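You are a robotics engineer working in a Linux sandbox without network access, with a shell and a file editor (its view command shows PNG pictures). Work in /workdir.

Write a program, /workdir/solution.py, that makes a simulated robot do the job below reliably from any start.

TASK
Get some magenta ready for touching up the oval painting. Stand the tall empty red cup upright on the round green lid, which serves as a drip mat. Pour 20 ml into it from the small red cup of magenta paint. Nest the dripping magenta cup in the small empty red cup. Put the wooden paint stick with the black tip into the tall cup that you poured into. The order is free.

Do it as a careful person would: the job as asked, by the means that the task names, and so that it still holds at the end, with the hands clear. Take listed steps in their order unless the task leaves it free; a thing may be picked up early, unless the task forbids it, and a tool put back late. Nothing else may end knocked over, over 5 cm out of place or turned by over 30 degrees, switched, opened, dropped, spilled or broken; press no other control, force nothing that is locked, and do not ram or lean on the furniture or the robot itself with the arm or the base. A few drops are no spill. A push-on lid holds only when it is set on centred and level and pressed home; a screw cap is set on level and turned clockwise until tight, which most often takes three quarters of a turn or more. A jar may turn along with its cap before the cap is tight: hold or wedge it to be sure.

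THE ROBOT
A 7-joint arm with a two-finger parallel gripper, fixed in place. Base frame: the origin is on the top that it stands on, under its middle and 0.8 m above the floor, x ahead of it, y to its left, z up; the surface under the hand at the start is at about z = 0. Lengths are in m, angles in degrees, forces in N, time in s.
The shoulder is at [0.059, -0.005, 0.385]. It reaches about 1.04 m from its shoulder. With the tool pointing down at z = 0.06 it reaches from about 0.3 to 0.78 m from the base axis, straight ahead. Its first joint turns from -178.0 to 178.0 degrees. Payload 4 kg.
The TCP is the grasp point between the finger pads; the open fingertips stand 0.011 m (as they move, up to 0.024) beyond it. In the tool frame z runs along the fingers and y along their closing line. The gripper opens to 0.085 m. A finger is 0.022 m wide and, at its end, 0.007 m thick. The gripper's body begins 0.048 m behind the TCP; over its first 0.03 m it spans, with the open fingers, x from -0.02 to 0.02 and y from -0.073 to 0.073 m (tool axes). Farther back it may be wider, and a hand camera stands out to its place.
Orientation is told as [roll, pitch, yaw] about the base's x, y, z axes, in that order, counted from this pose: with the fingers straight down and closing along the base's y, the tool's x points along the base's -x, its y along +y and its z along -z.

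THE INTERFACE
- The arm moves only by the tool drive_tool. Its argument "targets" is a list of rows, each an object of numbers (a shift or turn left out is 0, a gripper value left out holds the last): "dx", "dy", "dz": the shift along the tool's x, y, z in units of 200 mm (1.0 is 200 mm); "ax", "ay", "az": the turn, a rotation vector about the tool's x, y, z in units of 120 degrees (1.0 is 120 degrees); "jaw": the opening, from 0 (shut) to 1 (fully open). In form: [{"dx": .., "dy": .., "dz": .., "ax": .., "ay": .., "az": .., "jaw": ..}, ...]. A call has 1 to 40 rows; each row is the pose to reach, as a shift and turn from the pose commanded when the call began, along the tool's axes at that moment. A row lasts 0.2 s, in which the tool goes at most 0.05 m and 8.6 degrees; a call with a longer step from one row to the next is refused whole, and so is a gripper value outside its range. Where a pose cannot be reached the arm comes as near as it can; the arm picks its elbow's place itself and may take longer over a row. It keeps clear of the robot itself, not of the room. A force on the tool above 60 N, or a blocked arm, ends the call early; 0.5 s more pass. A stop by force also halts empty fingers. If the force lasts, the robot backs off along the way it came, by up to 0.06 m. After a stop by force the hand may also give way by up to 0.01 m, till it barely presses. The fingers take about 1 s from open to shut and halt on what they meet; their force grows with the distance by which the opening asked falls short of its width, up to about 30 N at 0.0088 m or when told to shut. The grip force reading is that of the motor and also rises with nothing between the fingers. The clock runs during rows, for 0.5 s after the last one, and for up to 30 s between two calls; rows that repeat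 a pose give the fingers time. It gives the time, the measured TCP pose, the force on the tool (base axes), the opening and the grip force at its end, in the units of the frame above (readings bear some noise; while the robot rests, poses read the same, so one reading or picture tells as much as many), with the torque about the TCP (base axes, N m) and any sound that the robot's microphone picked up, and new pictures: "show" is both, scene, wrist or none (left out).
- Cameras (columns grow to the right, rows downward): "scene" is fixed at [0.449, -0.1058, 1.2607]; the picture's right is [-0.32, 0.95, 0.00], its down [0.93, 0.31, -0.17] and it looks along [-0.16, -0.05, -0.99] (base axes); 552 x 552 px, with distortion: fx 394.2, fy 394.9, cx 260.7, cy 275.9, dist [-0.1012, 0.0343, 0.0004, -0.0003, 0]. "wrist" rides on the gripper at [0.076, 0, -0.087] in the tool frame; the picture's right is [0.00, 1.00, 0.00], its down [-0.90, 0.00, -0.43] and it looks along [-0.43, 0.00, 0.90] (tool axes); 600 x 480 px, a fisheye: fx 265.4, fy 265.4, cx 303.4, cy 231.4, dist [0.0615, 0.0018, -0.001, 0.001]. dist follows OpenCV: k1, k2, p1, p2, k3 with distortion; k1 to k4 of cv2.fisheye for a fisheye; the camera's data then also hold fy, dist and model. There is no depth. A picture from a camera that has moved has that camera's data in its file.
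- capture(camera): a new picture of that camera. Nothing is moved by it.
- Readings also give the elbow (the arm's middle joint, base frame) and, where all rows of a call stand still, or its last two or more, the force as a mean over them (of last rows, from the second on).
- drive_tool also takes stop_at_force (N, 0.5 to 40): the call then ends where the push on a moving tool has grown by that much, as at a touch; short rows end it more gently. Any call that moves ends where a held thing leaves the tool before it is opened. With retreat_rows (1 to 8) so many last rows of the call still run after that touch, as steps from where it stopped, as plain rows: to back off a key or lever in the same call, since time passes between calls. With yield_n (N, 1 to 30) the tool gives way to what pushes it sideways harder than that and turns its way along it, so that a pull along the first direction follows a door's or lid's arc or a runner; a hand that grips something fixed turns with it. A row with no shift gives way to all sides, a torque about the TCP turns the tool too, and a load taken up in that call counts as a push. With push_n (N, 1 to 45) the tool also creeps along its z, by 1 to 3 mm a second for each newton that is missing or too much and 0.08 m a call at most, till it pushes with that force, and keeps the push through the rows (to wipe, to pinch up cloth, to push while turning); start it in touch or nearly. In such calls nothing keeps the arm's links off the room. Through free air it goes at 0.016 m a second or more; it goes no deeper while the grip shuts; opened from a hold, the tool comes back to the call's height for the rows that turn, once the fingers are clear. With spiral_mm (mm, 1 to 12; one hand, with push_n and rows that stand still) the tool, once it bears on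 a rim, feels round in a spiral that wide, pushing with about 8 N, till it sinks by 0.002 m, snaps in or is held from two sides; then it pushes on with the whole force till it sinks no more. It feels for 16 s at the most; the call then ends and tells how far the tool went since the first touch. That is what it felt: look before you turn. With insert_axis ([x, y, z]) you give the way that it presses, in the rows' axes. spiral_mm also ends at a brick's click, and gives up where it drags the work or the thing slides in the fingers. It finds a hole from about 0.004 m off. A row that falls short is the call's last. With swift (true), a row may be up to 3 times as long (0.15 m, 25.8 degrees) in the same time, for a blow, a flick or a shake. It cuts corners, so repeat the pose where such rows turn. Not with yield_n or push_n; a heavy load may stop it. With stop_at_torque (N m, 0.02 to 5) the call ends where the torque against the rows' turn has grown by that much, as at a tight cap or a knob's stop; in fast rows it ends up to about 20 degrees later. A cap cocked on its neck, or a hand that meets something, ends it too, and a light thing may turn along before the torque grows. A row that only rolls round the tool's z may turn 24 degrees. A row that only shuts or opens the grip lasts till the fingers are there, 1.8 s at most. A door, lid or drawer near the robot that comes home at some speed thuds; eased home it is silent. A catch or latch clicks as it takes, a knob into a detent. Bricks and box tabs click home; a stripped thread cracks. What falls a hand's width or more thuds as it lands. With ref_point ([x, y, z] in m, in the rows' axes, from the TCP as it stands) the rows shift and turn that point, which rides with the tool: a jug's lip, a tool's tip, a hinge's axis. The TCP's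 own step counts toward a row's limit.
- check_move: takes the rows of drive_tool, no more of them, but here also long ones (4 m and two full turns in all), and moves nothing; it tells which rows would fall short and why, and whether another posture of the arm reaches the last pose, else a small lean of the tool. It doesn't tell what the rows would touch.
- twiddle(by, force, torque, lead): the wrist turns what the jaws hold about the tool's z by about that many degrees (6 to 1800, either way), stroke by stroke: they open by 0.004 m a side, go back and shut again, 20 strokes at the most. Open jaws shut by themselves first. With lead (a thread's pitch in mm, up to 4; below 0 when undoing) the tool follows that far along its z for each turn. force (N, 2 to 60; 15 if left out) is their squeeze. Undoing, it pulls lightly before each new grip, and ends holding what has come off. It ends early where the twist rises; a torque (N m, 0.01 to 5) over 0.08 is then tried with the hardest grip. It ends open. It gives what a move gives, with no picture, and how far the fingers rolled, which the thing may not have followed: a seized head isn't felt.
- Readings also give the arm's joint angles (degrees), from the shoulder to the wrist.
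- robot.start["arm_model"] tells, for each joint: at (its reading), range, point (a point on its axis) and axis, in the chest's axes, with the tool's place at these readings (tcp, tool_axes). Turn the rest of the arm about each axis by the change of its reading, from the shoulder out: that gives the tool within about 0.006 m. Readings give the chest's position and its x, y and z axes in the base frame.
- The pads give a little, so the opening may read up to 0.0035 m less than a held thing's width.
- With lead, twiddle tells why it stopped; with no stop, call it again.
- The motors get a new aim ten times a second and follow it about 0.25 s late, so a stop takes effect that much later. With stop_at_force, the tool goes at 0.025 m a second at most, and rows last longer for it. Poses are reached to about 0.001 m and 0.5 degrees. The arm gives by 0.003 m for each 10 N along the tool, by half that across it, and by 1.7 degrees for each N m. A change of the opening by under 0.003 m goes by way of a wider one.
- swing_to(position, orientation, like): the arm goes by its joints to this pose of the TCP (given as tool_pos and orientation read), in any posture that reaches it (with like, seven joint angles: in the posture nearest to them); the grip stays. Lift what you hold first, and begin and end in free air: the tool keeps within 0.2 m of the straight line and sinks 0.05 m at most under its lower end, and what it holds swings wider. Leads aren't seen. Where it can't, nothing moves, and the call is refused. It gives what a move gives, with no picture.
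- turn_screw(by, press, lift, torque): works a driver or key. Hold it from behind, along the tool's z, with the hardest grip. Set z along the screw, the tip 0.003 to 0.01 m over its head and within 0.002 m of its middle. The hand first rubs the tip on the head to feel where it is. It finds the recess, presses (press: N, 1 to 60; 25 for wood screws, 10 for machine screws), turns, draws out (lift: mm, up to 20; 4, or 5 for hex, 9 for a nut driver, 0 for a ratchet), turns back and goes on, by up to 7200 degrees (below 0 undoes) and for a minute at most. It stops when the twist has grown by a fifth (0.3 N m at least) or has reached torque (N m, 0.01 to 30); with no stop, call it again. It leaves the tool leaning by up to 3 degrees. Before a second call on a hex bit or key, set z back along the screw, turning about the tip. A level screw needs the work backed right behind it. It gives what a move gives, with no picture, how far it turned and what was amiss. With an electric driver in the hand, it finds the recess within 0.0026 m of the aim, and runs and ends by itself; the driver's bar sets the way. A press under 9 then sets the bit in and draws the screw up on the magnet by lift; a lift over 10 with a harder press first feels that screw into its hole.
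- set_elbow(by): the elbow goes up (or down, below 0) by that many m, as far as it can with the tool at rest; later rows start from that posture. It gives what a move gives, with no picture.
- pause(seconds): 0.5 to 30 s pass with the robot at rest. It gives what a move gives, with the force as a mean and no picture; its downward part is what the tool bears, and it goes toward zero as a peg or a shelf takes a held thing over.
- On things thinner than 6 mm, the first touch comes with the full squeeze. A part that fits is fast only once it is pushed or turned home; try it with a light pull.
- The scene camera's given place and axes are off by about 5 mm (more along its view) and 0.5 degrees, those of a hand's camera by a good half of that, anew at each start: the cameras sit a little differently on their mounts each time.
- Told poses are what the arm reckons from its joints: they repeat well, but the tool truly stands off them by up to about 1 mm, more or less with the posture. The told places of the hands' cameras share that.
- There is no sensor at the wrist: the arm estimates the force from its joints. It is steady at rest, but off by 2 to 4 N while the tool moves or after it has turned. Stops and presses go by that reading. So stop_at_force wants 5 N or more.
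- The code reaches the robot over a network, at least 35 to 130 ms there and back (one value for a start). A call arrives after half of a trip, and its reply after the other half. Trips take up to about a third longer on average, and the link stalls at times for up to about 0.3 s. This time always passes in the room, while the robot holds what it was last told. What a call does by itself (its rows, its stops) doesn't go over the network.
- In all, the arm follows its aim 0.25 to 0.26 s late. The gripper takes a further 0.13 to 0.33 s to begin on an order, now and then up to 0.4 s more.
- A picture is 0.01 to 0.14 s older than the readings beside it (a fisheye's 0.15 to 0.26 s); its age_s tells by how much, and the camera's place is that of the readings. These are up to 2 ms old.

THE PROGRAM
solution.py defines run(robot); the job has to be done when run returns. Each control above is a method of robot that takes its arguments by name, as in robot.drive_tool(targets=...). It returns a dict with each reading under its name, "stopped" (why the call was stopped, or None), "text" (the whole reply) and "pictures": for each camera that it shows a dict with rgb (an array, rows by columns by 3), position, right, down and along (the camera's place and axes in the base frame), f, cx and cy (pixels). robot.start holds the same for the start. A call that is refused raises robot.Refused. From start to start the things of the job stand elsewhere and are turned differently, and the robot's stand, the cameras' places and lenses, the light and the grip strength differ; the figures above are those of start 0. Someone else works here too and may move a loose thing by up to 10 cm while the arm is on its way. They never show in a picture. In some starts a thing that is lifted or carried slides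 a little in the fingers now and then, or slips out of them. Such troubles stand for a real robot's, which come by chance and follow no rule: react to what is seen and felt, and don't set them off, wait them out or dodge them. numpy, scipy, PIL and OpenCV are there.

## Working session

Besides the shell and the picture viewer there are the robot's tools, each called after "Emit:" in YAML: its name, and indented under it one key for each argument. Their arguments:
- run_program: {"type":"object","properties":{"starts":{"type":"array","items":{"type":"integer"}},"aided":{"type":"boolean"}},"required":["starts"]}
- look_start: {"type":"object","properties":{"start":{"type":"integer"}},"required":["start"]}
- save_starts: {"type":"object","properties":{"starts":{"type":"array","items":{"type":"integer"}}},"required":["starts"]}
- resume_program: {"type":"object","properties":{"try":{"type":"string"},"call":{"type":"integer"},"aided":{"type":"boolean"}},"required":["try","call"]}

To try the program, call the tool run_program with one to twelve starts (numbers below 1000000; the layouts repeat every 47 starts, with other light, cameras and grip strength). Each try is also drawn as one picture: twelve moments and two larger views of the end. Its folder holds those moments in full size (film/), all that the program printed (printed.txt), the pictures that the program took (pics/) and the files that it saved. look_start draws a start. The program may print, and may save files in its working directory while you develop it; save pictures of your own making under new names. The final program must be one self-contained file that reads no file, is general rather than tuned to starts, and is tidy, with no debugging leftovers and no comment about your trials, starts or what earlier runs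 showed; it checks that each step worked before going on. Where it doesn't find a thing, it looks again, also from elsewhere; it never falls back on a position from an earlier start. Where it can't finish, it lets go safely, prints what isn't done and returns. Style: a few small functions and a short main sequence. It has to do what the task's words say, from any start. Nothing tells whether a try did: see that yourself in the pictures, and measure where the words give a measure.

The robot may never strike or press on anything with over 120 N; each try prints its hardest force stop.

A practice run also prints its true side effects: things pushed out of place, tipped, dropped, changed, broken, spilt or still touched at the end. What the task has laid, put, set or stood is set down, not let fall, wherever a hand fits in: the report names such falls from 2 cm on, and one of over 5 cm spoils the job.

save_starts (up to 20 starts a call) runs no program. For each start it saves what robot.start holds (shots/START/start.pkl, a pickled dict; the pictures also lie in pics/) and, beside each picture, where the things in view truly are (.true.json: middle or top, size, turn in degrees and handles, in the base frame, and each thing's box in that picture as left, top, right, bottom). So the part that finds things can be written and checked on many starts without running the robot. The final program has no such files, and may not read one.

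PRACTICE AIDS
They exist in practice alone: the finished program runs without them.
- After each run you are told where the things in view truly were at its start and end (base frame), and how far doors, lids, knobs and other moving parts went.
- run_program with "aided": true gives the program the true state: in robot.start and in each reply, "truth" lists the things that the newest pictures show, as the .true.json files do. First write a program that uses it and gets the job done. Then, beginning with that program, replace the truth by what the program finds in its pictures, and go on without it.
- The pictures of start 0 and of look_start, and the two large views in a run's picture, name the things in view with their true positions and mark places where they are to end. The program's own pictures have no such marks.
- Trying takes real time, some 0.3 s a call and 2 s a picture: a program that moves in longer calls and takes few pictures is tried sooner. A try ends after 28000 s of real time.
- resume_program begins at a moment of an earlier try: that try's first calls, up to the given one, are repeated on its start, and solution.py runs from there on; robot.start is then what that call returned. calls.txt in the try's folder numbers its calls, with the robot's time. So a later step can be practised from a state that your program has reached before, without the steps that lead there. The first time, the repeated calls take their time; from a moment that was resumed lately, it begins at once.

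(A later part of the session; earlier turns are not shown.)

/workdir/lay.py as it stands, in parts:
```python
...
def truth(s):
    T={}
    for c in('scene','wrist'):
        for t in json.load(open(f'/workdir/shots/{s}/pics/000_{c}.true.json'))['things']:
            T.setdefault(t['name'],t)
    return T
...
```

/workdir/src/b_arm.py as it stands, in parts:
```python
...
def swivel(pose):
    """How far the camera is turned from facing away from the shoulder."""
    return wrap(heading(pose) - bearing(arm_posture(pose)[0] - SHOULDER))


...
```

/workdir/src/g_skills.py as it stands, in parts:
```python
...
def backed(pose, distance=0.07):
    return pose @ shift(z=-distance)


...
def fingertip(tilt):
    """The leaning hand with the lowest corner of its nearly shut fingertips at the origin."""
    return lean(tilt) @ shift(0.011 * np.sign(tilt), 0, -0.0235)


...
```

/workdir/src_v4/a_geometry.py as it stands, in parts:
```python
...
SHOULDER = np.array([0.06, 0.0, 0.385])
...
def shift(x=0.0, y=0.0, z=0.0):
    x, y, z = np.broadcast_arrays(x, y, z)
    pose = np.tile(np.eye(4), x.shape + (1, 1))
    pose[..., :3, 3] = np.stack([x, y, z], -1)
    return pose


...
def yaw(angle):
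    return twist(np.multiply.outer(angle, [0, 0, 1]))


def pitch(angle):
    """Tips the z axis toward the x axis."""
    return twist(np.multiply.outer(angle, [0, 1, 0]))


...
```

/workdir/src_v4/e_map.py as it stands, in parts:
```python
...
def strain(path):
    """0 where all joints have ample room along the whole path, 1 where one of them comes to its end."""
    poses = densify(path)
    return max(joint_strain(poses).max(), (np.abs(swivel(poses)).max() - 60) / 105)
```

```bash
cd /workdir && ls p_*.py; head -14 runs/042_start8/log.txt | cut -c1-140; head -14 runs/042_start83/log.txt | cut -c1-140; tail -45 runs/042_start8/solution.py
```

```text
p_a.py
p_b.py
p_c.py
p_d.py
p_e.py
p_f.py
p_g.py
p_h.py
p_survey.py
lean 10 press 0.002 gap 0.0147 | z0 0.0 fz 5.8 5.2 g 0.018 14.9 | t 30 (0.01, 0) (0.01, 0) [(18.0, 15.0)] [(18.0, 15.0)] [(18.0, 15.0)]
lean 0 press 0 gap 0.0147 | z0 0.1 fz -0.6 3.5 g 0.0148 0.0 | t 2 (0.001, 0) (0.001, 0) [] [] []
lean 0 press 0 gap 0.0162 | z0 0.2 fz 1.8 3.0 g 0.016 0.1 | t 2 (0.001, 0) (0.001, 0) [] [] []
lean 10 press 0.002 gap 0.0162 | z0 -0.1 fz 2.7 2.8 g 0.018 6.3 | t 30 (0.01, 0) (0.01, 0) [(18.0, 5.8)] [(18.0, 5.7)] [(18.0, 5.6)]
lean 30 press 0.002 gap 0.0162 | z0 0.1 fz 3.1 3.5 g 0.0184 8.0 | t 30 (0.01, 0) (0.01, 0) [(18.4, 9.4)] [(18.4, 8.6)] [(18.4, 8.5)]
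lean 0 press 0.002 gap 0.0162 | z0 -0.2 fz 2.0 3.4 g 0.0164 0.1 | t 2 (0.001, 0) (0.001, 0) [] [] []
lean 10 press 0 gap 0.0162 | z0 0.0 fz -0.5 0.2 g 0.018 8.4 | t 30 (0.012, 0) (0.012, 0) [(18.0, 8.1)] [(18.0, 8.4)] [(18.0, 8.0)]
lean 30 press 0 gap 0.0162 | z0 -0.1 fz -2.4 -0.2 g 0.0184 5.2 | t 30 (0.012, 0) (0.011, 0) [(18.4, 4.4)] [(18.4, 5.1)] [(18.4, 5.4)]
lean 0 press 0.002 gap 0.0147 | z0 -0.1 fz 4.8 11.1 g 0.0148 1.9 | t 2 (0.001, 0) (0.001, 0) [] [] []
lean 10 press 0 gap 0.0162 | z0 -0.2 fz 1.4 2.5 g 0.018 6.9 | t 31 (0.012, 0) (0.012, 0) [(18.0, 6.7)] [(18.0, 6.8)] [(18.0, 7.1)]
lean 10 press 0.002 gap 0.0147 | z0 -0.3 fz 5.7 9.2 g 0.0184 13.3 | t 31 (0.01, 0) (0.009, 0) [(18.4, 13.1)] [(18.4, 12.5)] [(18.4, 12.8)]
lean 10 press 0.002 gap 0.0162 | z0 -0.1 fz 5.5 8.8 g 0.0184 5.0 | t 31 (0.01, 0) (0.01, 0) [(18.4, 4.7)] [(18.4, 5.4)] [(18.4, 4.9)]
lean 0 press 0 gap 0.0147 | z0 -0.1 fz 1.3 5.0 g 0.0148 0.2 | t 2 (0.001, 0) (0.001, 0) [] [] []
lean 30 press 0 gap 0.0162 | z0 -0.2 fz 0.7 2.7 g 0.0184 9.6 | t 31 (0.012, 1) (0.012, 1) [(18.4, 9.0)] [(18.4, 9.0)] [(18.4, 9.0)]
lean 10 press 0 gap 0.0147 | z0 -0.1 fz -0.2 1.2 g 0.018 12.6 | t 31 (0.011, 0) (0.011, 0) [(18.0, 12.9)] [(18.0, 13.5)] [(18.0, 12.5)]
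lean 30 press 0 gap 0.0147 | z0 -0.3 fz 0.8 3.0 g 0.0184 15.5 | t 31 (0.012, 0) (0.012, 0) [(18.4, 16.1)] [(18.4, 15.4)] [(18.4, 15.0)]
    out = open('log.txt', 'w')
    def truth(r):
        t = [t for t in r.get('truth') or [] if t['name'] == 'paint stick']
        return t[0] if t else None
    def spose(t): return shift(*t['centre'][:2]) @ yaw(t['yaw'] + 90) @ shift(-(STICK_TIP + STICK_END) / 2)
    t = truth(robot.start)
    arm.unwind()
    combos = [(l, p, g) for l in (0, 10, 30) for p in (0, 0.002) for g in (0.0147, 0.0162)]
    rng = np.random.default_rng(int(abs(t['centre'][0]) * 1e3))
    first = True
    for k in rng.permutation(12)[:8]:
        tilt, press, gap = combos[k]
        try:
            opts = [spose(t) @ shift(-0.11) @ yaw(turn) @ fingertip(s * tilt) for turn in (0, 180) for s in (1, -1)]
            goal = min(opts, key=lambda p: strain(np.array([backed(p), p])))
            arm.set_gap(0.032)
            if first: arm.follow(arc(arm.pose, backed(goal), 0.3))
            else: arm.follow([backed(goal, 0.05)], 0.8)
            first = False
            reach_in(arm, [backed(goal, 0.045), goal], True)
            z0 = arm.pose[2, 3] - goal[2, 3]
            if press:
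                arm.note(robot.drive_tool(targets=arm.rows(np.array([shift(z=-press) @ arm.pose] * 2))))
            f0 = arm.reply['wrist_force'][2]
            arm.set_gap(gap)
            g0, F0, f1 = arm.gap, arm.reply['gripper_force'], arm.reply['wrist_force'][2]
            low = arm.pose
            t0 = arm.reply['t']; hist = []
            try:
                arm.follow([shift(z=0.012) @ arm.pose], 0.15)
                a = truth(robot.capture(camera='wrist'))
                while arm.reply['t'] - t0 < 28 and arm.gap > gap + 0.0006:
                    arm.pause(3); hist.append((round(arm.gap * 1e3, 1), arm.reply['gripper_force']))
            except Lost: a = None; hist.append('lost')
            b = truth(robot.capture(camera='wrist'))
            print('lean', tilt, 'press', press, 'gap', gap, '| z0 %.1f' % (z0 * 1e3), 'fz', f0, f1, 'g', g0, F0, '| t %.0f' % (arm.reply['t'] - t0),
                  a and (a['centre'][2], a['tilt']), b and (b['centre'][2], b['tilt']), hist[:1], hist[len(hist) // 2:][:1], hist[-1:], file=out, flush=True)
            arm.follow([shift(z=0.004) @ low], 0.2)
            arm.set_gap(0.032)
            arm.follow([backed(arm.pose, 0.05)], 0.5)
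            t = truth(robot.capture(camera='wrist')) or t
        except Trouble as e:
            print('lean', tilt, 'trouble', e, file=out, flush=True)
            try: arm.follow([shift(z=0.06) @ arm.pose], 0.5)
            except Trouble: return
```

```bash
cd /workdir && cat runs/043_*/log.txt | cut -c1-120 | sort | head -60; tail -38 runs/043_start8/solution.py | head -30
```

```text
lean 10 press 0 gap 0.0147 0 1 | g 0.0179 14.9 | t 2 LOST
lean 10 press 0 gap 0.0147 0 1 | g 0.0184 8.0 | t 32 18.4/8 18.0/7 18.0/8 18.0/8 ([0, 0, 0], 2) 18.0/7 18.0/7 18.0/7 18.
lean 10 press 0 gap 0.0147 180 -1 | g 0.0179 12.2 | t 34 17.9/12 17.9/12 17.9/12 17.9/11 ([0, -1, 0], 0) 17.9/11 17.9/12
lean 10 press 0 gap 0.0147 180 -1 | g 0.018 15.4 | t 16 18.0/15 18.0/15 18.0/15 LOST
lean 10 press 0 gap 0.0162 0 -1 | g 0.0182 4.3 | t 5 18.2/4 LOST
lean 10 press 0 gap 0.0162 0 1 | g 0.0184 3.5 | t 33 18.4/4 18.4/3 18.4/3 18.4/4 ([0, 0, 1], 1) 18.4/4 18.4/4 18.4/4 18.
lean 10 press 0 gap 0.0162 180 -1 | g 0.0179 5.2 | t 33 17.9/5 17.9/5 17.9/5 17.9/4 ([-1, 1, 1], 1) 17.9/5 17.9/6 17.9/4
lean 10 press 0 gap 0.0162 180 -1 | g 0.0179 7.3 | t 33 17.9/6 17.9/6 17.9/6 17.9/6 ([0, -1, 1], 0) 17.9/7 17.9/7 17.9/7
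lean 10 press 0.0015 gap 0.0147 0 1 | g 0.018 7.4 | t 32 18.0/8 18.0/8 18.0/8 18.0/8 ([1, 0, 1], 0) 18.0/8 18.0/7 18.0/8
lean 10 press 0.0015 gap 0.0147 180 -1 | g 0.0179 12.0 | t 33 17.9/12 17.9/12 17.9/12 17.9/12 ([0, 0, 2], 1) 17.9/12 17.
lean 10 press 0.0015 gap 0.0147 180 -1 | g 0.0179 15.2 | t 23 17.9/14 17.9/15 17.9/14 17.9/15 ([-1, -1, 1], 1) 17.9/15 1
lean 10 press 0.0015 gap 0.0162 0 1 | g 0.0179 8.0 | t 33 17.9/9 17.9/8 17.9/8 17.9/8 ([1, -1, -1], 177) 17.9/7 17.9/8 1
lean 10 press 0.0015 gap 0.0162 0 1 | g 0.0184 4.8 | t 33 18.4/4 18.4/4 18.4/5 18.4/5 ([-1, -1, 1], 1) 18.4/4 18.4/5 18.
lean 10 press 0.0015 gap 0.0162 180 -1 | g 0.018 6.9 | t 34 18.0/7 18.0/8 18.0/7 18.0/8 ([0, -1, -1], 2) 18.0/7 18.0/8 1
lean 10 press 0.0015 gap 0.0162 180 -1 | g 0.0182 4.3 | t 33 18.2/5 18.2/4 18.2/4 17.9/4 ([0, -1, -3], 4) 17.9/4 17.9/4 
lean 10 press 0.0015 gap 0.0162 180 -1 | g 0.0185 4.7 | t 34 18.5/5 18.5/5 17.9/5 17.9/5 ([0, 0, 0], 1) 17.9/4 17.9/5 17
lean 10 trouble the arm fell short of its aim
lean 10 trouble the arm fell short of its aim
lean 10 trouble the arm fell short of its aim
lean 10 trouble the arm fell short of its aim
lean 10 trouble the arm fell short of its aim
lean 10 trouble the arm fell short of its aim
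lean 10 trouble the arm fell short of its aim
lean 10 trouble the arm fell short of its aim
lean 10 trouble the arm fell short of its aim
lean 30 press 0 gap 0.0147 0 1 | g 0.0182 11.3 | t 33 18.2/12 18.2/12 18.2/12 18.2/12 ([1, -1, 1], 180) 18.2/12 18.2/12 
lean 30 press 0 gap 0.0147 0 1 | g 0.0184 13.7 | t 12 18.4/13 18.4/13 16.4/9 LOST
lean 30 press 0 gap 0.0147 0 1 | g 0.0184 7.4 | t 33 18.4/7 18.4/8 18.4/8 18.4/7 ([-1, 0, 1], 0) 18.4/7 18.4/8 18.4/7 18
lean 30 press 0 gap 0.0147 180 -1 | g 0.0184 16.3 | t 10 18.4/16 18.4/15 LOST
lean 30 press 0 gap 0.0147 180 -1 | g 0.0185 11.8 | t 33 18.5/12 18.5/12 18.5/13 18.5/12 ([0, 0, 1], 0) 18.5/12 18.5/12 
lean 30 press 0 gap 0.0162 0 1 | g 0.0184 2.8 | t 33 18.4/3 18.4/3 18.4/3 18.4/3 ([0, 0, 1], 0) 18.4/3 18.4/4 18.4/3 18.
lean 30 press 0 gap 0.0162 0 1 | g 0.0184 8.3 | t 14 18.4/9 18.0/8 18.0/9 LOST
lean 30 press 0 gap 0.0162 180 -1 | g 0.0184 5.6 | t 33 18.4/6 17.6/5 17.6/4 17.6/4 ([1, 0, -2], 5) 17.6/4 17.3/3 17.3/3
lean 30 press 0 gap 0.0162 180 -1 | g 0.0185 5.1 | t 33 18.5/5 18.5/5 18.5/5 18.5/5 ([1, 0, 1], 0) 18.5/5 18.5/5 18.5/5 
lean 30 press 0.0015 gap 0.0147 0 1 | g 0.0184 15.5 | t 6 18.4/16 LOST
lean 30 press 0.0015 gap 0.0147 0 1 | g 0.0184 6.4 | t 33 18.4/6 18.4/6 18.4/7 18.4/6 ([-1, 0, 1], 0) 18.4/7 18.4/6 18.4
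lean 30 press 0.0015 gap 0.0147 180 -1 | g 0.0144 0.2 | t 32 14.4/0 14.4/0 14.4/0 14.4/0 ([400, 403, -873], 0) 14.4/0 14
lean 30 press 0.0015 gap 0.0147 180 -1 | g 0.0182 8.5 | t 9 17.9/8 17.9/8 LOST
lean 30 press 0.0015 gap 0.0147 180 -1 | g 0.0184 14.5 | t 11 18.4/15 18.4/15 LOST
lean 30 press 0.0015 gap 0.0147 180 -1 | g 0.0185 12.3 | t 33 18.5/12 18.5/12 18.5/12 18.5/12 ([1, 0, 1], 0) 18.5/12 18.
lean 30 press 0.0015 gap 0.0162 0 1 | g 0.0184 10.4 | t 9 18.4/10 LOST
lean 30 press 0.0015 gap 0.0162 0 1 | g 0.0184 5.9 | t 32 18.4/6 18.4/5 18.4/5 18.4/6 ([1, 0, 1], 0) 18.4/6 18.4/5 18.4/
lean 30 press 0.0015 gap 0.0162 180 -1 | g 0.0182 4.1 | t 33 18.2/5 18.2/4 18.2/4 18.2/4 ([0, 1, 1], 0) 18.2/5 18.2/4 18
lean 30 press 0.0015 gap 0.0162 180 -1 | g 0.0184 7.8 | t 33 18.4/8 18.4/9 18.4/8 18.4/8 ([0, 0, 0], 1) 18.4/8 18.4/8 18
lean 30 press 0.0015 gap 0.0162 180 -1 | g 0.0185 7.7 | t 34 18.5/7 18.5/8 18.5/8 18.5/7 ([0, 0, 1], 0) 18.5/8 17.9/7 17
lean 30 trouble the arm fell short of its aim
lean 30 trouble the arm fell short of its aim
lean 30 trouble the arm fell short of its aim
lean 30 trouble the arm fell short of its aim
lean 30 trouble the arm fell short of its aim
lean 30 trouble the arm fell short of its aim
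                a = shift(z=0.075) @ g
                b = shift(z=0.05) @ S @ yaw(30) @ pitch(45) @ G
                c = shift(0, 0.05, 0.08) @ S @ yaw(-30) @ pitch(60) @ G
                return [a, b, c, a]
            goal, turn, s = min(opts, key=lambda p: strain(np.array([backed(p[0]), p[0], *tour(p[0])])))
            arm.set_gap(0.032)
            if first: arm.follow(arc(arm.pose, backed(goal), 0.3))
            else: arm.follow([backed(goal, 0.06)], 0.8)
            first = False
            reach_in(arm, [backed(goal, 0.045), goal], True)
            if press:
                arm.note(robot.drive_tool(targets=arm.rows(np.array([shift(z=-press) @ arm.pose] * 2))))
            arm.set_gap(gap)
            g0, F0 = arm.gap, arm.reply['gripper_force']
            low = arm.pose; G = inv(S) @ low
            t0 = arm.reply['t']; hist = []
            try:
                for n in range(2):
                    for j, p in enumerate(tour(goal)):
                        arm.follow([p], 0.25 if (n, j) == (0, 0) else 0.55)
                        hist.append('%.1f/%.0f' % (arm.gap * 1e3, arm.reply['gripper_force']))
                    a = truth(robot.capture(camera='wrist'))
                    if a: hist.append(str((np.round(1e3 * (np.array(a['centre']) - middle(STICK, arm.pose @ inv(G)))).astype(int).tolist(), a['tilt'])))
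                arm.follow([shift(z=0.004) @ low], 0.3)
            except Lost: hist.append('LOST')
            print('lean', tilt, 'press', press, 'gap', gap, turn, s, '| g', g0, F0, '| t %.0f' % (arm.reply['t'] - t0), *hist, file=out, flush=True)
            arm.set_gap(0.032)
            arm.follow([backed(arm.pose, 0.05)], 0.5)
            if hist[-1] == 'LOST':
                first = True
```

```bash
cd /workdir
cat lay.py | head -30; cat > t23.py <<'E'
exec(open('dev.py').read())
from lay import truth
for s in range(47):
    T=truth(s)
    T=list(T.values()) if isinstance(T,dict) else T
    st=[t for t in T if t['name']=='paint stick']
    if not st: continue
    t=st[0]; c=np.array(t['centre'])
    S=shift(*c[:2])@yaw(t['yaw']+90)@shift(.063)
    d=min(norm(np.array(o['centre'])[:2]-c[:2])-max(o.get('size',[0,0])[:2])/2 for o in T if o is not t)
    G=shift(-.065)@fingertip(30)
    tour=np.array([backed(S@G),S@G,shift(z=.1)@S@yaw(25)@pitch(35)@G,shift(z=.1)@S@yaw(-25)@pitch(60)@G])
    print(s,'r %.2f'%norm(c[:2]-SHOULDER[:2]),'free %.2f'%d,'swivel %.0f'%swivel(S@G),'strain %.2f'%strain(tour))
E
python3 t23.py
```

```text
import json,pickle,numpy as np
def truth(s):
    T={}
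    for c in('scene','wrist'):
        for t in json.load(open(f'/workdir/shots/{s}/pics/000_{c}.true.json'))['things']:
            T.setdefault(t['name'],t)
    return T
REF={'cup of black paint':(0.305,-0.185),'cup of purple paint':(0.32,-0.295),'cup of yellow paint':(0.325,-0.385),'oval painting':(0.682,-0.273),'medium jug':(-0.01,-0.62),'kitchen roll':(0.15,-0.685),'kitchen scale':(0.13,-0.24),'small spray bottle':(-0.05,-0.33),'sponge':(0.31,-0.524)}
def bench(s):
    """R,t with base = R bench + t"""
    T=truth(s); n=[k for k in REF if k in T]
    A=np.array([REF[k] for k in n]);B=np.array([T[k]['centre'][:2] for k in n])
    a=A-A.mean(0);b=B-B.mean(0)
    th=np.arctan2((a[:,0]*b[:,1]-a[:,1]*b[:,0]).sum(),(a*b).sum())
    th=np.radians(np.round(np.degrees(th)/15)*15)
    R=np.array([[np.cos(th),-np.sin(th)],[np.sin(th),np.cos(th)]]);t=B.mean(0)-R@A.mean(0)
    return R,t,np.degrees(th),np.abs(A@R.T+t-B).max(),len(n)
def bpose(s):
    th,t=pickle.load(open('/workdir/benchposes.pkl','rb'))[s%47];a=np.radians(th)
    return np.array([[np.cos(a),-np.sin(a)],[np.sin(a),np.cos(a)]]),t,th,0,0
if __name__=='__main__':
    import cv2,collections
    O=collections.defaultdict(set)
    im=np.full((1300,1700,3),255,np.uint8)
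    P=lambda p:(int((p[0]+0.3)*1000),int((0.4-p[1])*1000))
    for s in range(47):
        R,t,th,e,n=bpose(s);T=truth(s)
        b=R.T@(-t)
        print(s,round(th),np.round(b,3),round(e,4),n,end=' | ')
        cv2.circle(im,P(b),8,(0,0,0),-1);cv2.arrowedLine(im,P(b),P(b+R.T@[0.06,0]),(0,0,0),1)
0 r 0.40 free 0.08 swivel 161 strain 1.09
1 r 0.57 free 0.10 swivel 129 strain 0.72
2 r 0.70 free 0.21 swivel -178 strain 4.36
3 r 0.40 free 0.05 swivel 27 strain 1.50
4 r 0.66 free 0.06 swivel -9 strain 3.51
5 r 0.55 free 0.13 swivel 161 strain 1.15
6 r 0.67 free 0.16 swivel -137 strain 2.54
7 r 0.33 free 0.18 swivel 171 strain 2.07
8 r 0.60 free 0.23 swivel -177 strain 2.24
9 r 0.50 free 0.10 swivel -139 strain 0.78
10 r 0.44 free 0.10 swivel -68 strain 0.12
11 r 0.34 free 0.03 swivel -52 strain 2.03
12 r 0.63 free 0.18 swivel -54 strain 1.43
13 r 0.38 free 0.11 swivel -171 strain 2.16
14 r 0.58 free 0.10 swivel -84 strain 0.26
15 r 0.50 free 0.17 swivel -51 strain 0.00
16 r 0.42 free 0.09 swivel -114 strain 0.55
17 r 0.64 free 0.14 swivel 79 strain 2.35
18 r 0.46 free 0.12 swivel -150 strain 0.87
19 r 0.65 free 0.15 swivel 178 strain 3.39
20 r 0.68 free 0.17 swivel 179 strain 4.04
21 r 0.69 free 0.27 swivel -150 strain 3.56
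22 r 0.49 free 0.13 swivel -122 strain 0.62
23 r 0.58 free 0.11 swivel 169 strain 1.81
24 r 0.74 free 0.11 swivel 98 strain 3.29
25 r 0.31 free 0.15 swivel 177 strain 2.85
26 r 0.41 free 0.16 swivel 160 strain 1.08
27 r 0.36 free 0.12 swivel 151 strain 0.92
28 r 0.61 free 0.12 swivel -1 strain 2.52
29 r 0.61 free 0.16 swivel 38 strain 2.74
30 r 0.60 free 0.11 swivel -146 strain 1.64
31 r 0.60 free 0.15 swivel -12 strain 2.31
32 r 0.44 free 0.23 swivel -171 strain 1.13
33 r 0.65 free 0.14 swivel -141 strain 2.32
34 r 0.66 free 0.18 swivel 126 strain 1.69
35 r 0.59 free 0.18 swivel -158 strain 1.86
36 r 0.36 free 0.15 swivel 100 strain 0.43
37 r 0.46 free 0.24 swivel 173 strain 1.14
38 r 0.47 free 0.13 swivel 169 strain 1.14
39 r 0.63 free 0.22 swivel -42 strain 2.09
40 r 0.78 free 0.21 swivel 141 strain 4.99
41 r 0.82 free 0.33 swivel 174 strain 6.84
42 r 0.58 free 0.13 swivel 25 strain 2.19
43 r 0.59 free 0.17 swivel 60 strain 2.02
44 r 0.46 free 0.07 swivel 97 strain 0.40
45 r 0.57 free 0.09 swivel 13 strain 1.82
46 r 0.56 free 0.09 swivel -90 strain 0.32
```

```bash
cd /workdir && wc -l src/*.py && cat src/a_geometry.py src/b_arm.py src/c_view.py
```

```text
  121 src/a_geometry.py
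  132 src/b_arm.py
  147 src/c_view.py
  160 src/d_find.py
   80 src/e_map.py
  194 src/f_bench.py
  286 src/g_skills.py
  143 src/h_job.py
 1263 total
"""Stand the tall cup on the lid, pour 20 ml of magenta into it, nest the magenta cup, add the stick.

Poses are 4x4 matrices in the base frame, lengths are in metres and angles in degrees.
"""
from collections import namedtuple
from dataclasses import dataclass

import cv2
import numpy as np
from numpy.linalg import inv, norm
from scipy import ndimage, optimize, spatial
from scipy.spatial.transform import Rotation

SHOULDER = np.array([0.06, 0.0, 0.385])
UPPER_ARM, FOREARM, HAND_LENGTH = 0.4208, 0.3143, 0.31
MAX_GAP = 0.085


class Trouble(Exception):
    """A step did not go as planned; the message says how."""


class Lost(Trouble):
    """The thing is not in the fingers."""


class Stuck(Trouble):
    """The step cannot go on from the present grip, or with the thing lying as it does."""


# ---------------------------------------------------------------- poses

def shift(x=0.0, y=0.0, z=0.0):
    x, y, z = np.broadcast_arrays(x, y, z)
    pose = np.tile(np.eye(4), x.shape + (1, 1))
    pose[..., :3, 3] = np.stack([x, y, z], -1)
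    return pose


def twist(vector):
    """The turn by a rotation vector."""
    vector = np.asarray(vector, float)
    pose = shift(np.zeros(vector.shape[:-1]))
    turns = Rotation.from_rotvec(vector.reshape(-1, 3), degrees=True)
    pose[..., :3, :3] = turns.as_matrix().reshape(vector.shape + (3,))
    return pose


def yaw(angle):
    return twist(np.multiply.outer(angle, [0, 0, 1]))


def pitch(angle):
    """Tips the z axis toward the x axis."""
    return twist(np.multiply.outer(angle, [0, 1, 0]))


def lean(angle):
    """The hand pointing down with its camera toward +x, the fingers leaning that way by angle."""
    return pitch(-np.asarray(angle)) @ np.diag([1.0, -1, -1, 1])


def place(pose):
    return pose[..., :3, 3]


def turn_of(pose):
    vectors = Rotation.from_matrix(pose[..., :3, :3].reshape(-1, 3, 3)).as_rotvec(degrees=True)
    return vectors.reshape(pose.shape[:-2] + (3,))


def apply(pose, points):
    return points @ np.swapaxes(pose[..., :3, :3], -1, -2) + place(pose)[..., None, :]


def bearing(vector):
    return np.degrees(np.arctan2(vector[..., 1], vector[..., 0]))


def wrap(angle):
    return (angle + 180) % 360 - 180


def heading(pose):
    """Where the camera's side of the hand faces."""
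    return bearing(pose[..., :3, 1]) + 90


def ring(radius, z=0.0, count=36):
    angle = np.linspace(0, 2 * np.pi, count, endpoint=False)
    x, y, z = np.broadcast_arrays(np.multiply.outer(radius, np.cos(angle)),
                                  np.multiply.outer(radius, np.sin(angle)), np.asarray(z)[..., None])
    return np.stack([x, y, z], -1)


def blend(a, b, part):
    part = np.asarray(part)[..., None]
    pose = a @ twist(part * turn_of(inv(a) @ b))
    pose[..., :3, 3] = place(a) + part * (place(b) - place(a))
    return pose


def resample(path, parts):
    """The poses at these parts (0 to 1) of a path's length."""
    marks = np.r_[0, np.cumsum(row_counts(path))]
    index = np.interp(parts * marks[-1], marks, np.arange(len(path)))
    leg = np.minimum(index.astype(int), len(path) - 2)
    return blend(path[leg], path[leg + 1], index - leg)


def densify(path, rows=0.4):
    """The path's own poses and enough between them to test it for collisions."""
    path = np.asarray(path)
    count = int(row_counts(path).sum() / rows) + 2
    return np.concatenate([path, resample(path, np.linspace(0, 1, count))])


def row_counts(path):
    """How many rows each leg of a path takes at full speed."""
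    legs = inv(path[:-1]) @ path[1:]
    return np.maximum(norm(place(legs), axis=-1) / 0.048, norm(turn_of(legs), axis=-1) / 8.3) + 1e-6


# ---------------------------------------------------------------- the arm

def arm_posture(pose):
    """Wrist and elbow for this tool pose with the elbow up, and the wrist's bend."""
    wrist = place(pose) - HAND_LENGTH * pose[..., :3, 2]
    span = norm(wrist - SHOULDER, axis=-1, keepdims=True)
    along = (wrist - SHOULDER) / span
    up = [0, 0, 1] - along[..., 2:] * along
    part = (UPPER_ARM ** 2 - FOREARM ** 2 + span ** 2) / (2 * span)
    rise = np.sqrt(np.maximum(UPPER_ARM ** 2 - part ** 2, 0))
    elbow = SHOULDER + part * along + rise * up / norm(up, axis=-1, keepdims=True)
    cosine = np.sum((wrist - elbow) * pose[..., :3, 2], -1) / norm(wrist - elbow, axis=-1)
    return wrist, elbow, np.degrees(np.arccos(np.clip(cosine, -1, 1)))


def swivel(pose):
    """How far the camera is turned from facing away from the shoulder."""
    return wrap(heading(pose) - bearing(arm_posture(pose)[0] - SHOULDER))


def joint_strain(pose):
    """0 where elbow and wrist have ample room, 1 where one of them comes to its end."""
    wrist, _, bend = arm_posture(pose)
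    span = norm(wrist - SHOULDER, axis=-1)
    return np.max([(span - 0.68) / 0.049, (0.31 - span) / 0.055, (bend - 90) / 23], axis=0).clip(min=0)


def within_reach(pose):
    """The pose, moved toward or away from the shoulder if a joint would be near its end."""
    out = (place(pose) - SHOULDER) * [1, 1, 0]
    steps = np.maximum(np.arange(-40, 40) * 0.008, min(0.18 - norm(out), 0))
    options = shift(*np.outer(out / norm(out), steps)) @ pose
    return options[np.argmin(np.maximum(joint_strain(options), 0.6) + np.abs(steps))]


def swing(start, goal, height):
    """A path round the shoulder from above the start to above the goal, nowhere lower than the height."""
    part = np.linspace(0, 1, 16)
    ends = np.array([start, goal])
    offsets = place(ends) - SHOULDER
    radius = np.interp(part, [0, 1], norm(offsets[:, :2], axis=1))
    angle = np.radians(np.interp(part, [0, 1], bearing(offsets)))
    facing = bearing(offsets) + wrap(heading(ends) - bearing(offsets))
    attitudes = yaw(-facing) @ shift(*-place(ends).T) @ ends
    z = np.maximum(np.interp(part, [0, 1], place(ends)[:, 2]), height)
    spots = shift(SHOULDER[0] + radius * np.cos(angle), SHOULDER[1] + radius * np.sin(angle), z)
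    poses = spots @ yaw(np.interp(part, [0, 1], facing)) @ blend(*attitudes, part)
    return np.array([within_reach(pose) for pose in poses])


def arc(start, goal, height):
    over = swing(start, goal, height)
    climb = np.linspace(0, 1, 6)
    return np.concatenate([blend(start, over[0], climb[:-1]), over, blend(over[-1], goal, climb[1:])])


class Arm:
    """Drives the robot along paths of tool poses."""

    def __init__(self, robot):
        self.robot = robot
        self.note(robot.start)

    def note(self, reply):
        self.reply = reply
        self.gap = reply["finger_gap"]
        self.pose = shift(*reply["tool_pos"])
        turn = Rotation.from_euler("xyz", reply["orientation"], degrees=True)
        self.pose[:3, :3] = turn.as_matrix() @ np.diag([-1, 1, -1])

    def rows(self, path):
        steps = inv(self.pose) @ path
        turns = turn_of(steps)
        for before, turn in zip(turns, turns[1:]):
            if norm(turn - before) > 180:
                turn *= 1 - 360 / norm(turn)  # goes on past half a turn instead of jumping back
        values = np.c_[place(steps) / 0.2, turns / 120]
        return [dict(zip(("dx", "dy", "dz", "ax", "ay", "az"), row)) for row in values.tolist()]

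    def can_follow(self, path):
        path = np.array([self.pose, *path])
        count = int(np.clip(row_counts(path).sum() / 1.5, 2, 40))
        try:
            reply = self.robot.check_move(targets=self.rows(resample(path, np.linspace(0, 1, count + 1)[1:])))
        except self.robot.Refused:
            return False
        return "fall short" not in reply["text"]

    def follow(self, path, speed=1.0, **options):
        """Moves through the poses, easing in and out; says whether a force limit ended the move."""
        path = np.array([self.pose, *path])
        length = row_counts(path).sum()
        legs = int(np.ceil(length / min(28 * speed, 19)))
        count = int(np.ceil(length / legs / speed / 0.8)) + 1
        pace = np.minimum(np.minimum(np.arange(1, count + 1), np.arange(count, 0, -1)), count / 5)
        parts = np.r_[np.cumsum(pace) / pace.sum(), 1]
        for leg in range(legs):
            poses = resample(path, (leg + parts) / legs)
            self.note(self.robot.drive_tool(targets=self.rows(poses), **options))
            stopped = self.reply["stopped"]
            if stopped and "stop_at_force" in options and "as was asked" in stopped:
                return True
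            if stopped and "left the tool" in stopped:
                raise Lost(stopped)
            error = inv(self.pose) @ poses[-1]
            if stopped or norm(place(error)) > 0.006 or norm(turn_of(error)) > 3:
                raise Trouble(stopped or "the arm fell short of its aim")
        return False

    def set_gap(self, gap):
        self.note(self.robot.drive_tool(targets=[{"jaw": min(gap / MAX_GAP, 1.0)}]))
        self.pause(1.0)

    def pause(self, seconds):
        self.note(self.robot.pause(seconds=seconds))

    def is_wound(self):
        _, shoulder, upper_arm, *_ = self.reply["joint angles"]
        return shoulder < 0 or abs(upper_arm) > 35

    def unwind(self):
        """Brings the empty hand, camera outward, into the posture that leaves the joints most room."""
        here = bearing(place(self.pose) - SHOULDER)
        for angle in np.clip([here, here + 30, here - 30, 0], -80, 80).tolist():
            position = place(shift(*SHOULDER[:2]) @ yaw(angle) @ shift(0.46, 0, 0.37))
            try:
                return self.note(self.robot.swing_to(position=position.tolist(), orientation=[0, 0, wrap(angle + 180)],
                                                     like=[angle, 22, 0, 85, 0, 73, 0]))
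            except self.robot.Refused:
                continue


# ---------------------------------------------------------------- pictures

TABLE, WOOD, RED, MAGENTA, GREEN, PALE, WHITE, BLACK, SEEN = (1 << bit for bit in range(9))
PAPER_RGB = np.array([168, 138, 101], np.float32)
ZOOM = 2


def hand_shape(gap):
    """Spheres (x, y, z, radius) in the tool frame that cover the hand at this opening."""
    tip = np.interp(gap, [0, 0.03, 0.06, MAX_GAP], [0.024, 0.0235, 0.019, 0.011])
    side = gap / 2
    half = [(x, side + 0.004, tip - back, 0.005) for x in (-0.006, 0.006) for back in (0.005, 0.013, 0.021)]
    half += [(0, side + 0.006, tip - 0.033, 0.012), (0, side + 0.014, tip - 0.052, 0.018),
             (0, side / 2 + 0.034, -0.068, 0.02), (0, side / 2 + 0.012, -0.066, 0.023),
             (0, 0.03, -0.085, 0.028), (0.06, 0.026, -0.151, 0.024)]
    middle = [(0, 0, -0.075, 0.027), (-0.042, 0, -0.1, 0.022), (0.08, 0, -0.1, 0.021), (0.05, 0, -0.115, 0.02)]
    middle += [(0, 0, z, 0.04) for z in (-0.115, -0.15, -0.19, -0.23)] + [(0, 0, -0.275, 0.05), (0, 0, -0.31, 0.055)]
    return np.array(half + [(x, -y, z, radius) for x, y, z, radius in half] + middle)


def balanced(rgb, paper):
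    """The picture with its colours scaled so that the table paper is PAPER_RGB, and the paper's own colour."""
    rgb = cv2.GaussianBlur(rgb.astype(np.float32), (0, 0), 0.7)
    hue, saturation, value = cv2.split(cv2.cvtColor(rgb, cv2.COLOR_RGB2HSV))
    brown = (hue > 15) & (hue < 50) & (saturation > 0.25) & (saturation < 0.65) & (value > 70)
    if brown.mean() > 0.03:
        paper = np.median(rgb[brown], axis=0)
    return rgb * (PAPER_RGB / paper), paper


def colour_classes(rgb):
    hue, saturation, value = cv2.split(cv2.cvtColor(rgb, cv2.COLOR_RGB2HSV))

    def tinted(middle, spread, weakest, strongest, darkest):
        return ((np.abs(wrap(hue - middle)) < spread) & (saturation > weakest)
                & (saturation <= strongest) & (value > darkest))

    table = tinted(34, 13, 0.26, 0.62, 40).astype(np.uint8)
    classes = {TABLE: cv2.erode(table, np.ones((5, 5), np.uint8)),
               WOOD: tinted(34, 14, 0.15, 0.32, 130),
               RED: tinted(6, 13, 0.58, 1, 25),
               MAGENTA: tinted(330, 21, 0.2, 1, 45),
               GREEN: tinted(145, 30, 0.22, 1, 30),
               PALE: (saturation <= 0.2) & (value > 42),
               WHITE: (saturation <= 0.2) & (value > 110),
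               BLACK: (value < 80) & (saturation < 0.35)}
    return sum(mask.astype(np.uint16) * np.uint16(bit) for bit, mask in classes.items())


class View:
    """A picture of the wrist camera, its pixels sorted into colour classes."""

    def __init__(self, picture, hand, gap, paper, mount):
        self.lens = {key: picture[key] for key in ("f", "fy", "cx", "cy", "dist")}
        self.pose = shift(*picture["position"])
        self.pose[:3, :3] = np.transpose([picture[axis] for axis in ("right", "down", "along")])
        self.pose = self.pose @ mount
        self.rgb, self.paper = balanced(picture["rgb"], paper)
        self.classes = colour_classes(cv2.resize(self.rgb, None, fx=ZOOM, fy=ZOOM))
        seen = self.free_pixels(hand, gap)
        self.classes = np.where(seen, self.classes | SEEN, 0).astype(np.uint16)

    def free_pixels(self, hand, gap):
        """The part of the picture that shows neither the hand nor the lens's dark border."""
        free = np.zeros(self.classes.shape, np.uint8)
        scale = 1.15 * ZOOM * self.lens["f"]
        cv2.circle(free, (int(ZOOM * self.lens["cx"]), int(ZOOM * self.lens["cy"])), int(scale), 1, -1)
        spheres = hand_shape(gap)
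        spheres = spheres[spheres[:, 2] > -0.09]
        centres = apply(hand, spheres[:, :3])
        sizes = scale * np.arcsin(spheres[:, 3] / norm(centres - place(self.pose), axis=1))
        for centre, size in zip(ZOOM * self.pixels(centres), sizes):
            cv2.circle(free, tuple(centre.astype(int).tolist()), int(size), 0, -1)
        side = np.array([(x, 0.47 * gap, z) for x, z in ((0.011, 0.024), (-0.011, 0.024), (-0.011, -0.02))])
        slot = apply(hand, np.r_[side, side[::-1] * [1, -1, 1]])
        cv2.fillPoly(free, [(ZOOM * self.pixels(slot)).astype(np.int32)], 1)
        free[[0, -1]] = free[:, [0, -1]] = 0
        return free > 0

    def pixels(self, points):
        x, y, z = np.moveaxis((points - place(self.pose)) @ self.pose[:3, :3], -1, 0)
        off_axis = np.hypot(x, y) + 1e-9
        angle = np.arctan2(off_axis, z)
        bent = np.polyval([*self.lens["dist"][3::-1], 1], np.minimum(angle, 1.5) ** 2) * angle / off_axis
        return np.stack([self.lens["f"] * x * bent + self.lens["cx"], self.lens["fy"] * y * bent + self.lens["cy"]], -1)

    def hide(self, points):
        """Leaves out the part of the picture that a body with these points covers."""
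        hull = cv2.convexHull((ZOOM * self.pixels(points)).astype(np.int32))
        cv2.fillConvexPoly(self.classes, hull, 0)
        cv2.polylines(self.classes, [hull], True, 0, 6 * ZOOM)

    def classes_at(self, points):
        index = np.clip((self.pixels(points) + 0.5) * ZOOM, 0, np.array(self.classes.shape[::-1]) - 1).astype(int)
        return self.classes[index[..., 1], index[..., 0]]

    def colours_at(self, points):
        """The colours at a two-dimensional array of points."""
        return cv2.remap(self.rgb, self.pixels(points).astype(np.float32), None, cv2.INTER_LINEAR)


def table_grid(step, z=0.0):
    """Points all over the part of the room that the arm can reach."""
    x, y = np.meshgrid(np.arange(-0.3, 1.2, step), np.arange(-1.0, 1.0, step), indexing="ij")
    return np.stack([x, y, np.full_like(x, z)], -1)


def paper_marks(views):
    """Pairs of views, each with the places where both of them put the same marks on the table paper."""
    grid = table_grid(0.002)
    maps = []
    for view in views:
        grey = view.colours_at(grid).mean(axis=-1)
        detail = cv2.GaussianBlur(grey, (0, 0), 0.8) - cv2.GaussianBlur(grey, (0, 0), 5)
        paper = cv2.blur((view.classes_at(grid) & TABLE > 0).astype(np.float32), (15, 15)) > 0.85
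        maps.append((view, np.clip(128 + 4 * detail, 0, 255).astype(np.uint8), paper))
    for index, (first, image, paper) in enumerate(maps):
        for second, other, other_paper in maps[:index]:
            corners = cv2.goodFeaturesToTrack(image, 40, 0.05, 12, mask=(paper & other_paper).astype(np.uint8))
            if corners is None:
                continue
            there, found, misfit = cv2.calcOpticalFlowPyrLK(image, other, corners, None, winSize=(15, 15), maxLevel=1)
            good = (found[:, 0] > 0) & (misfit[:, 0] < 12) & (norm(there - corners, axis=-1)[:, 0] < 8)
            yield [(view, grid[0, 0] + 0.002 * spots[good, 0] @ [[0, 1, 0], [1, 0, 0]])
                   for view, spots in ((first, corners), (second, there))]


def mount_error(views):
    """How the camera truly sits against its told pose, found by making the views agree on the table."""
    pairs = [[(view.pose, apply(inv(view.pose), marks)) for view, marks in pair] for pair in paper_marks(views)]

    def correction(values):
        return shift(*0.003 * values[:3]) @ twist(0.3 * values[3:])

    def on_table(camera, sights):
        rays = sights @ camera[:3, :3].T
        return place(camera)[:2] - rays[:, :2] * place(camera)[2] / rays[:, 2:]

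    def misfits(values):
        fix = correction(values)
        gaps = [on_table(a @ fix, a_sights) - on_table(b @ fix, b_sights) for (a, a_sights), (b, b_sights) in pairs]
        return np.concatenate([values / 2, *(gap.ravel() / 0.001 for gap in gaps)])

    rough = optimize.least_squares(misfits, np.zeros(6), loss="soft_l1").x
    return correction(optimize.least_squares(misfits, rough, loss="cauchy").x)
```

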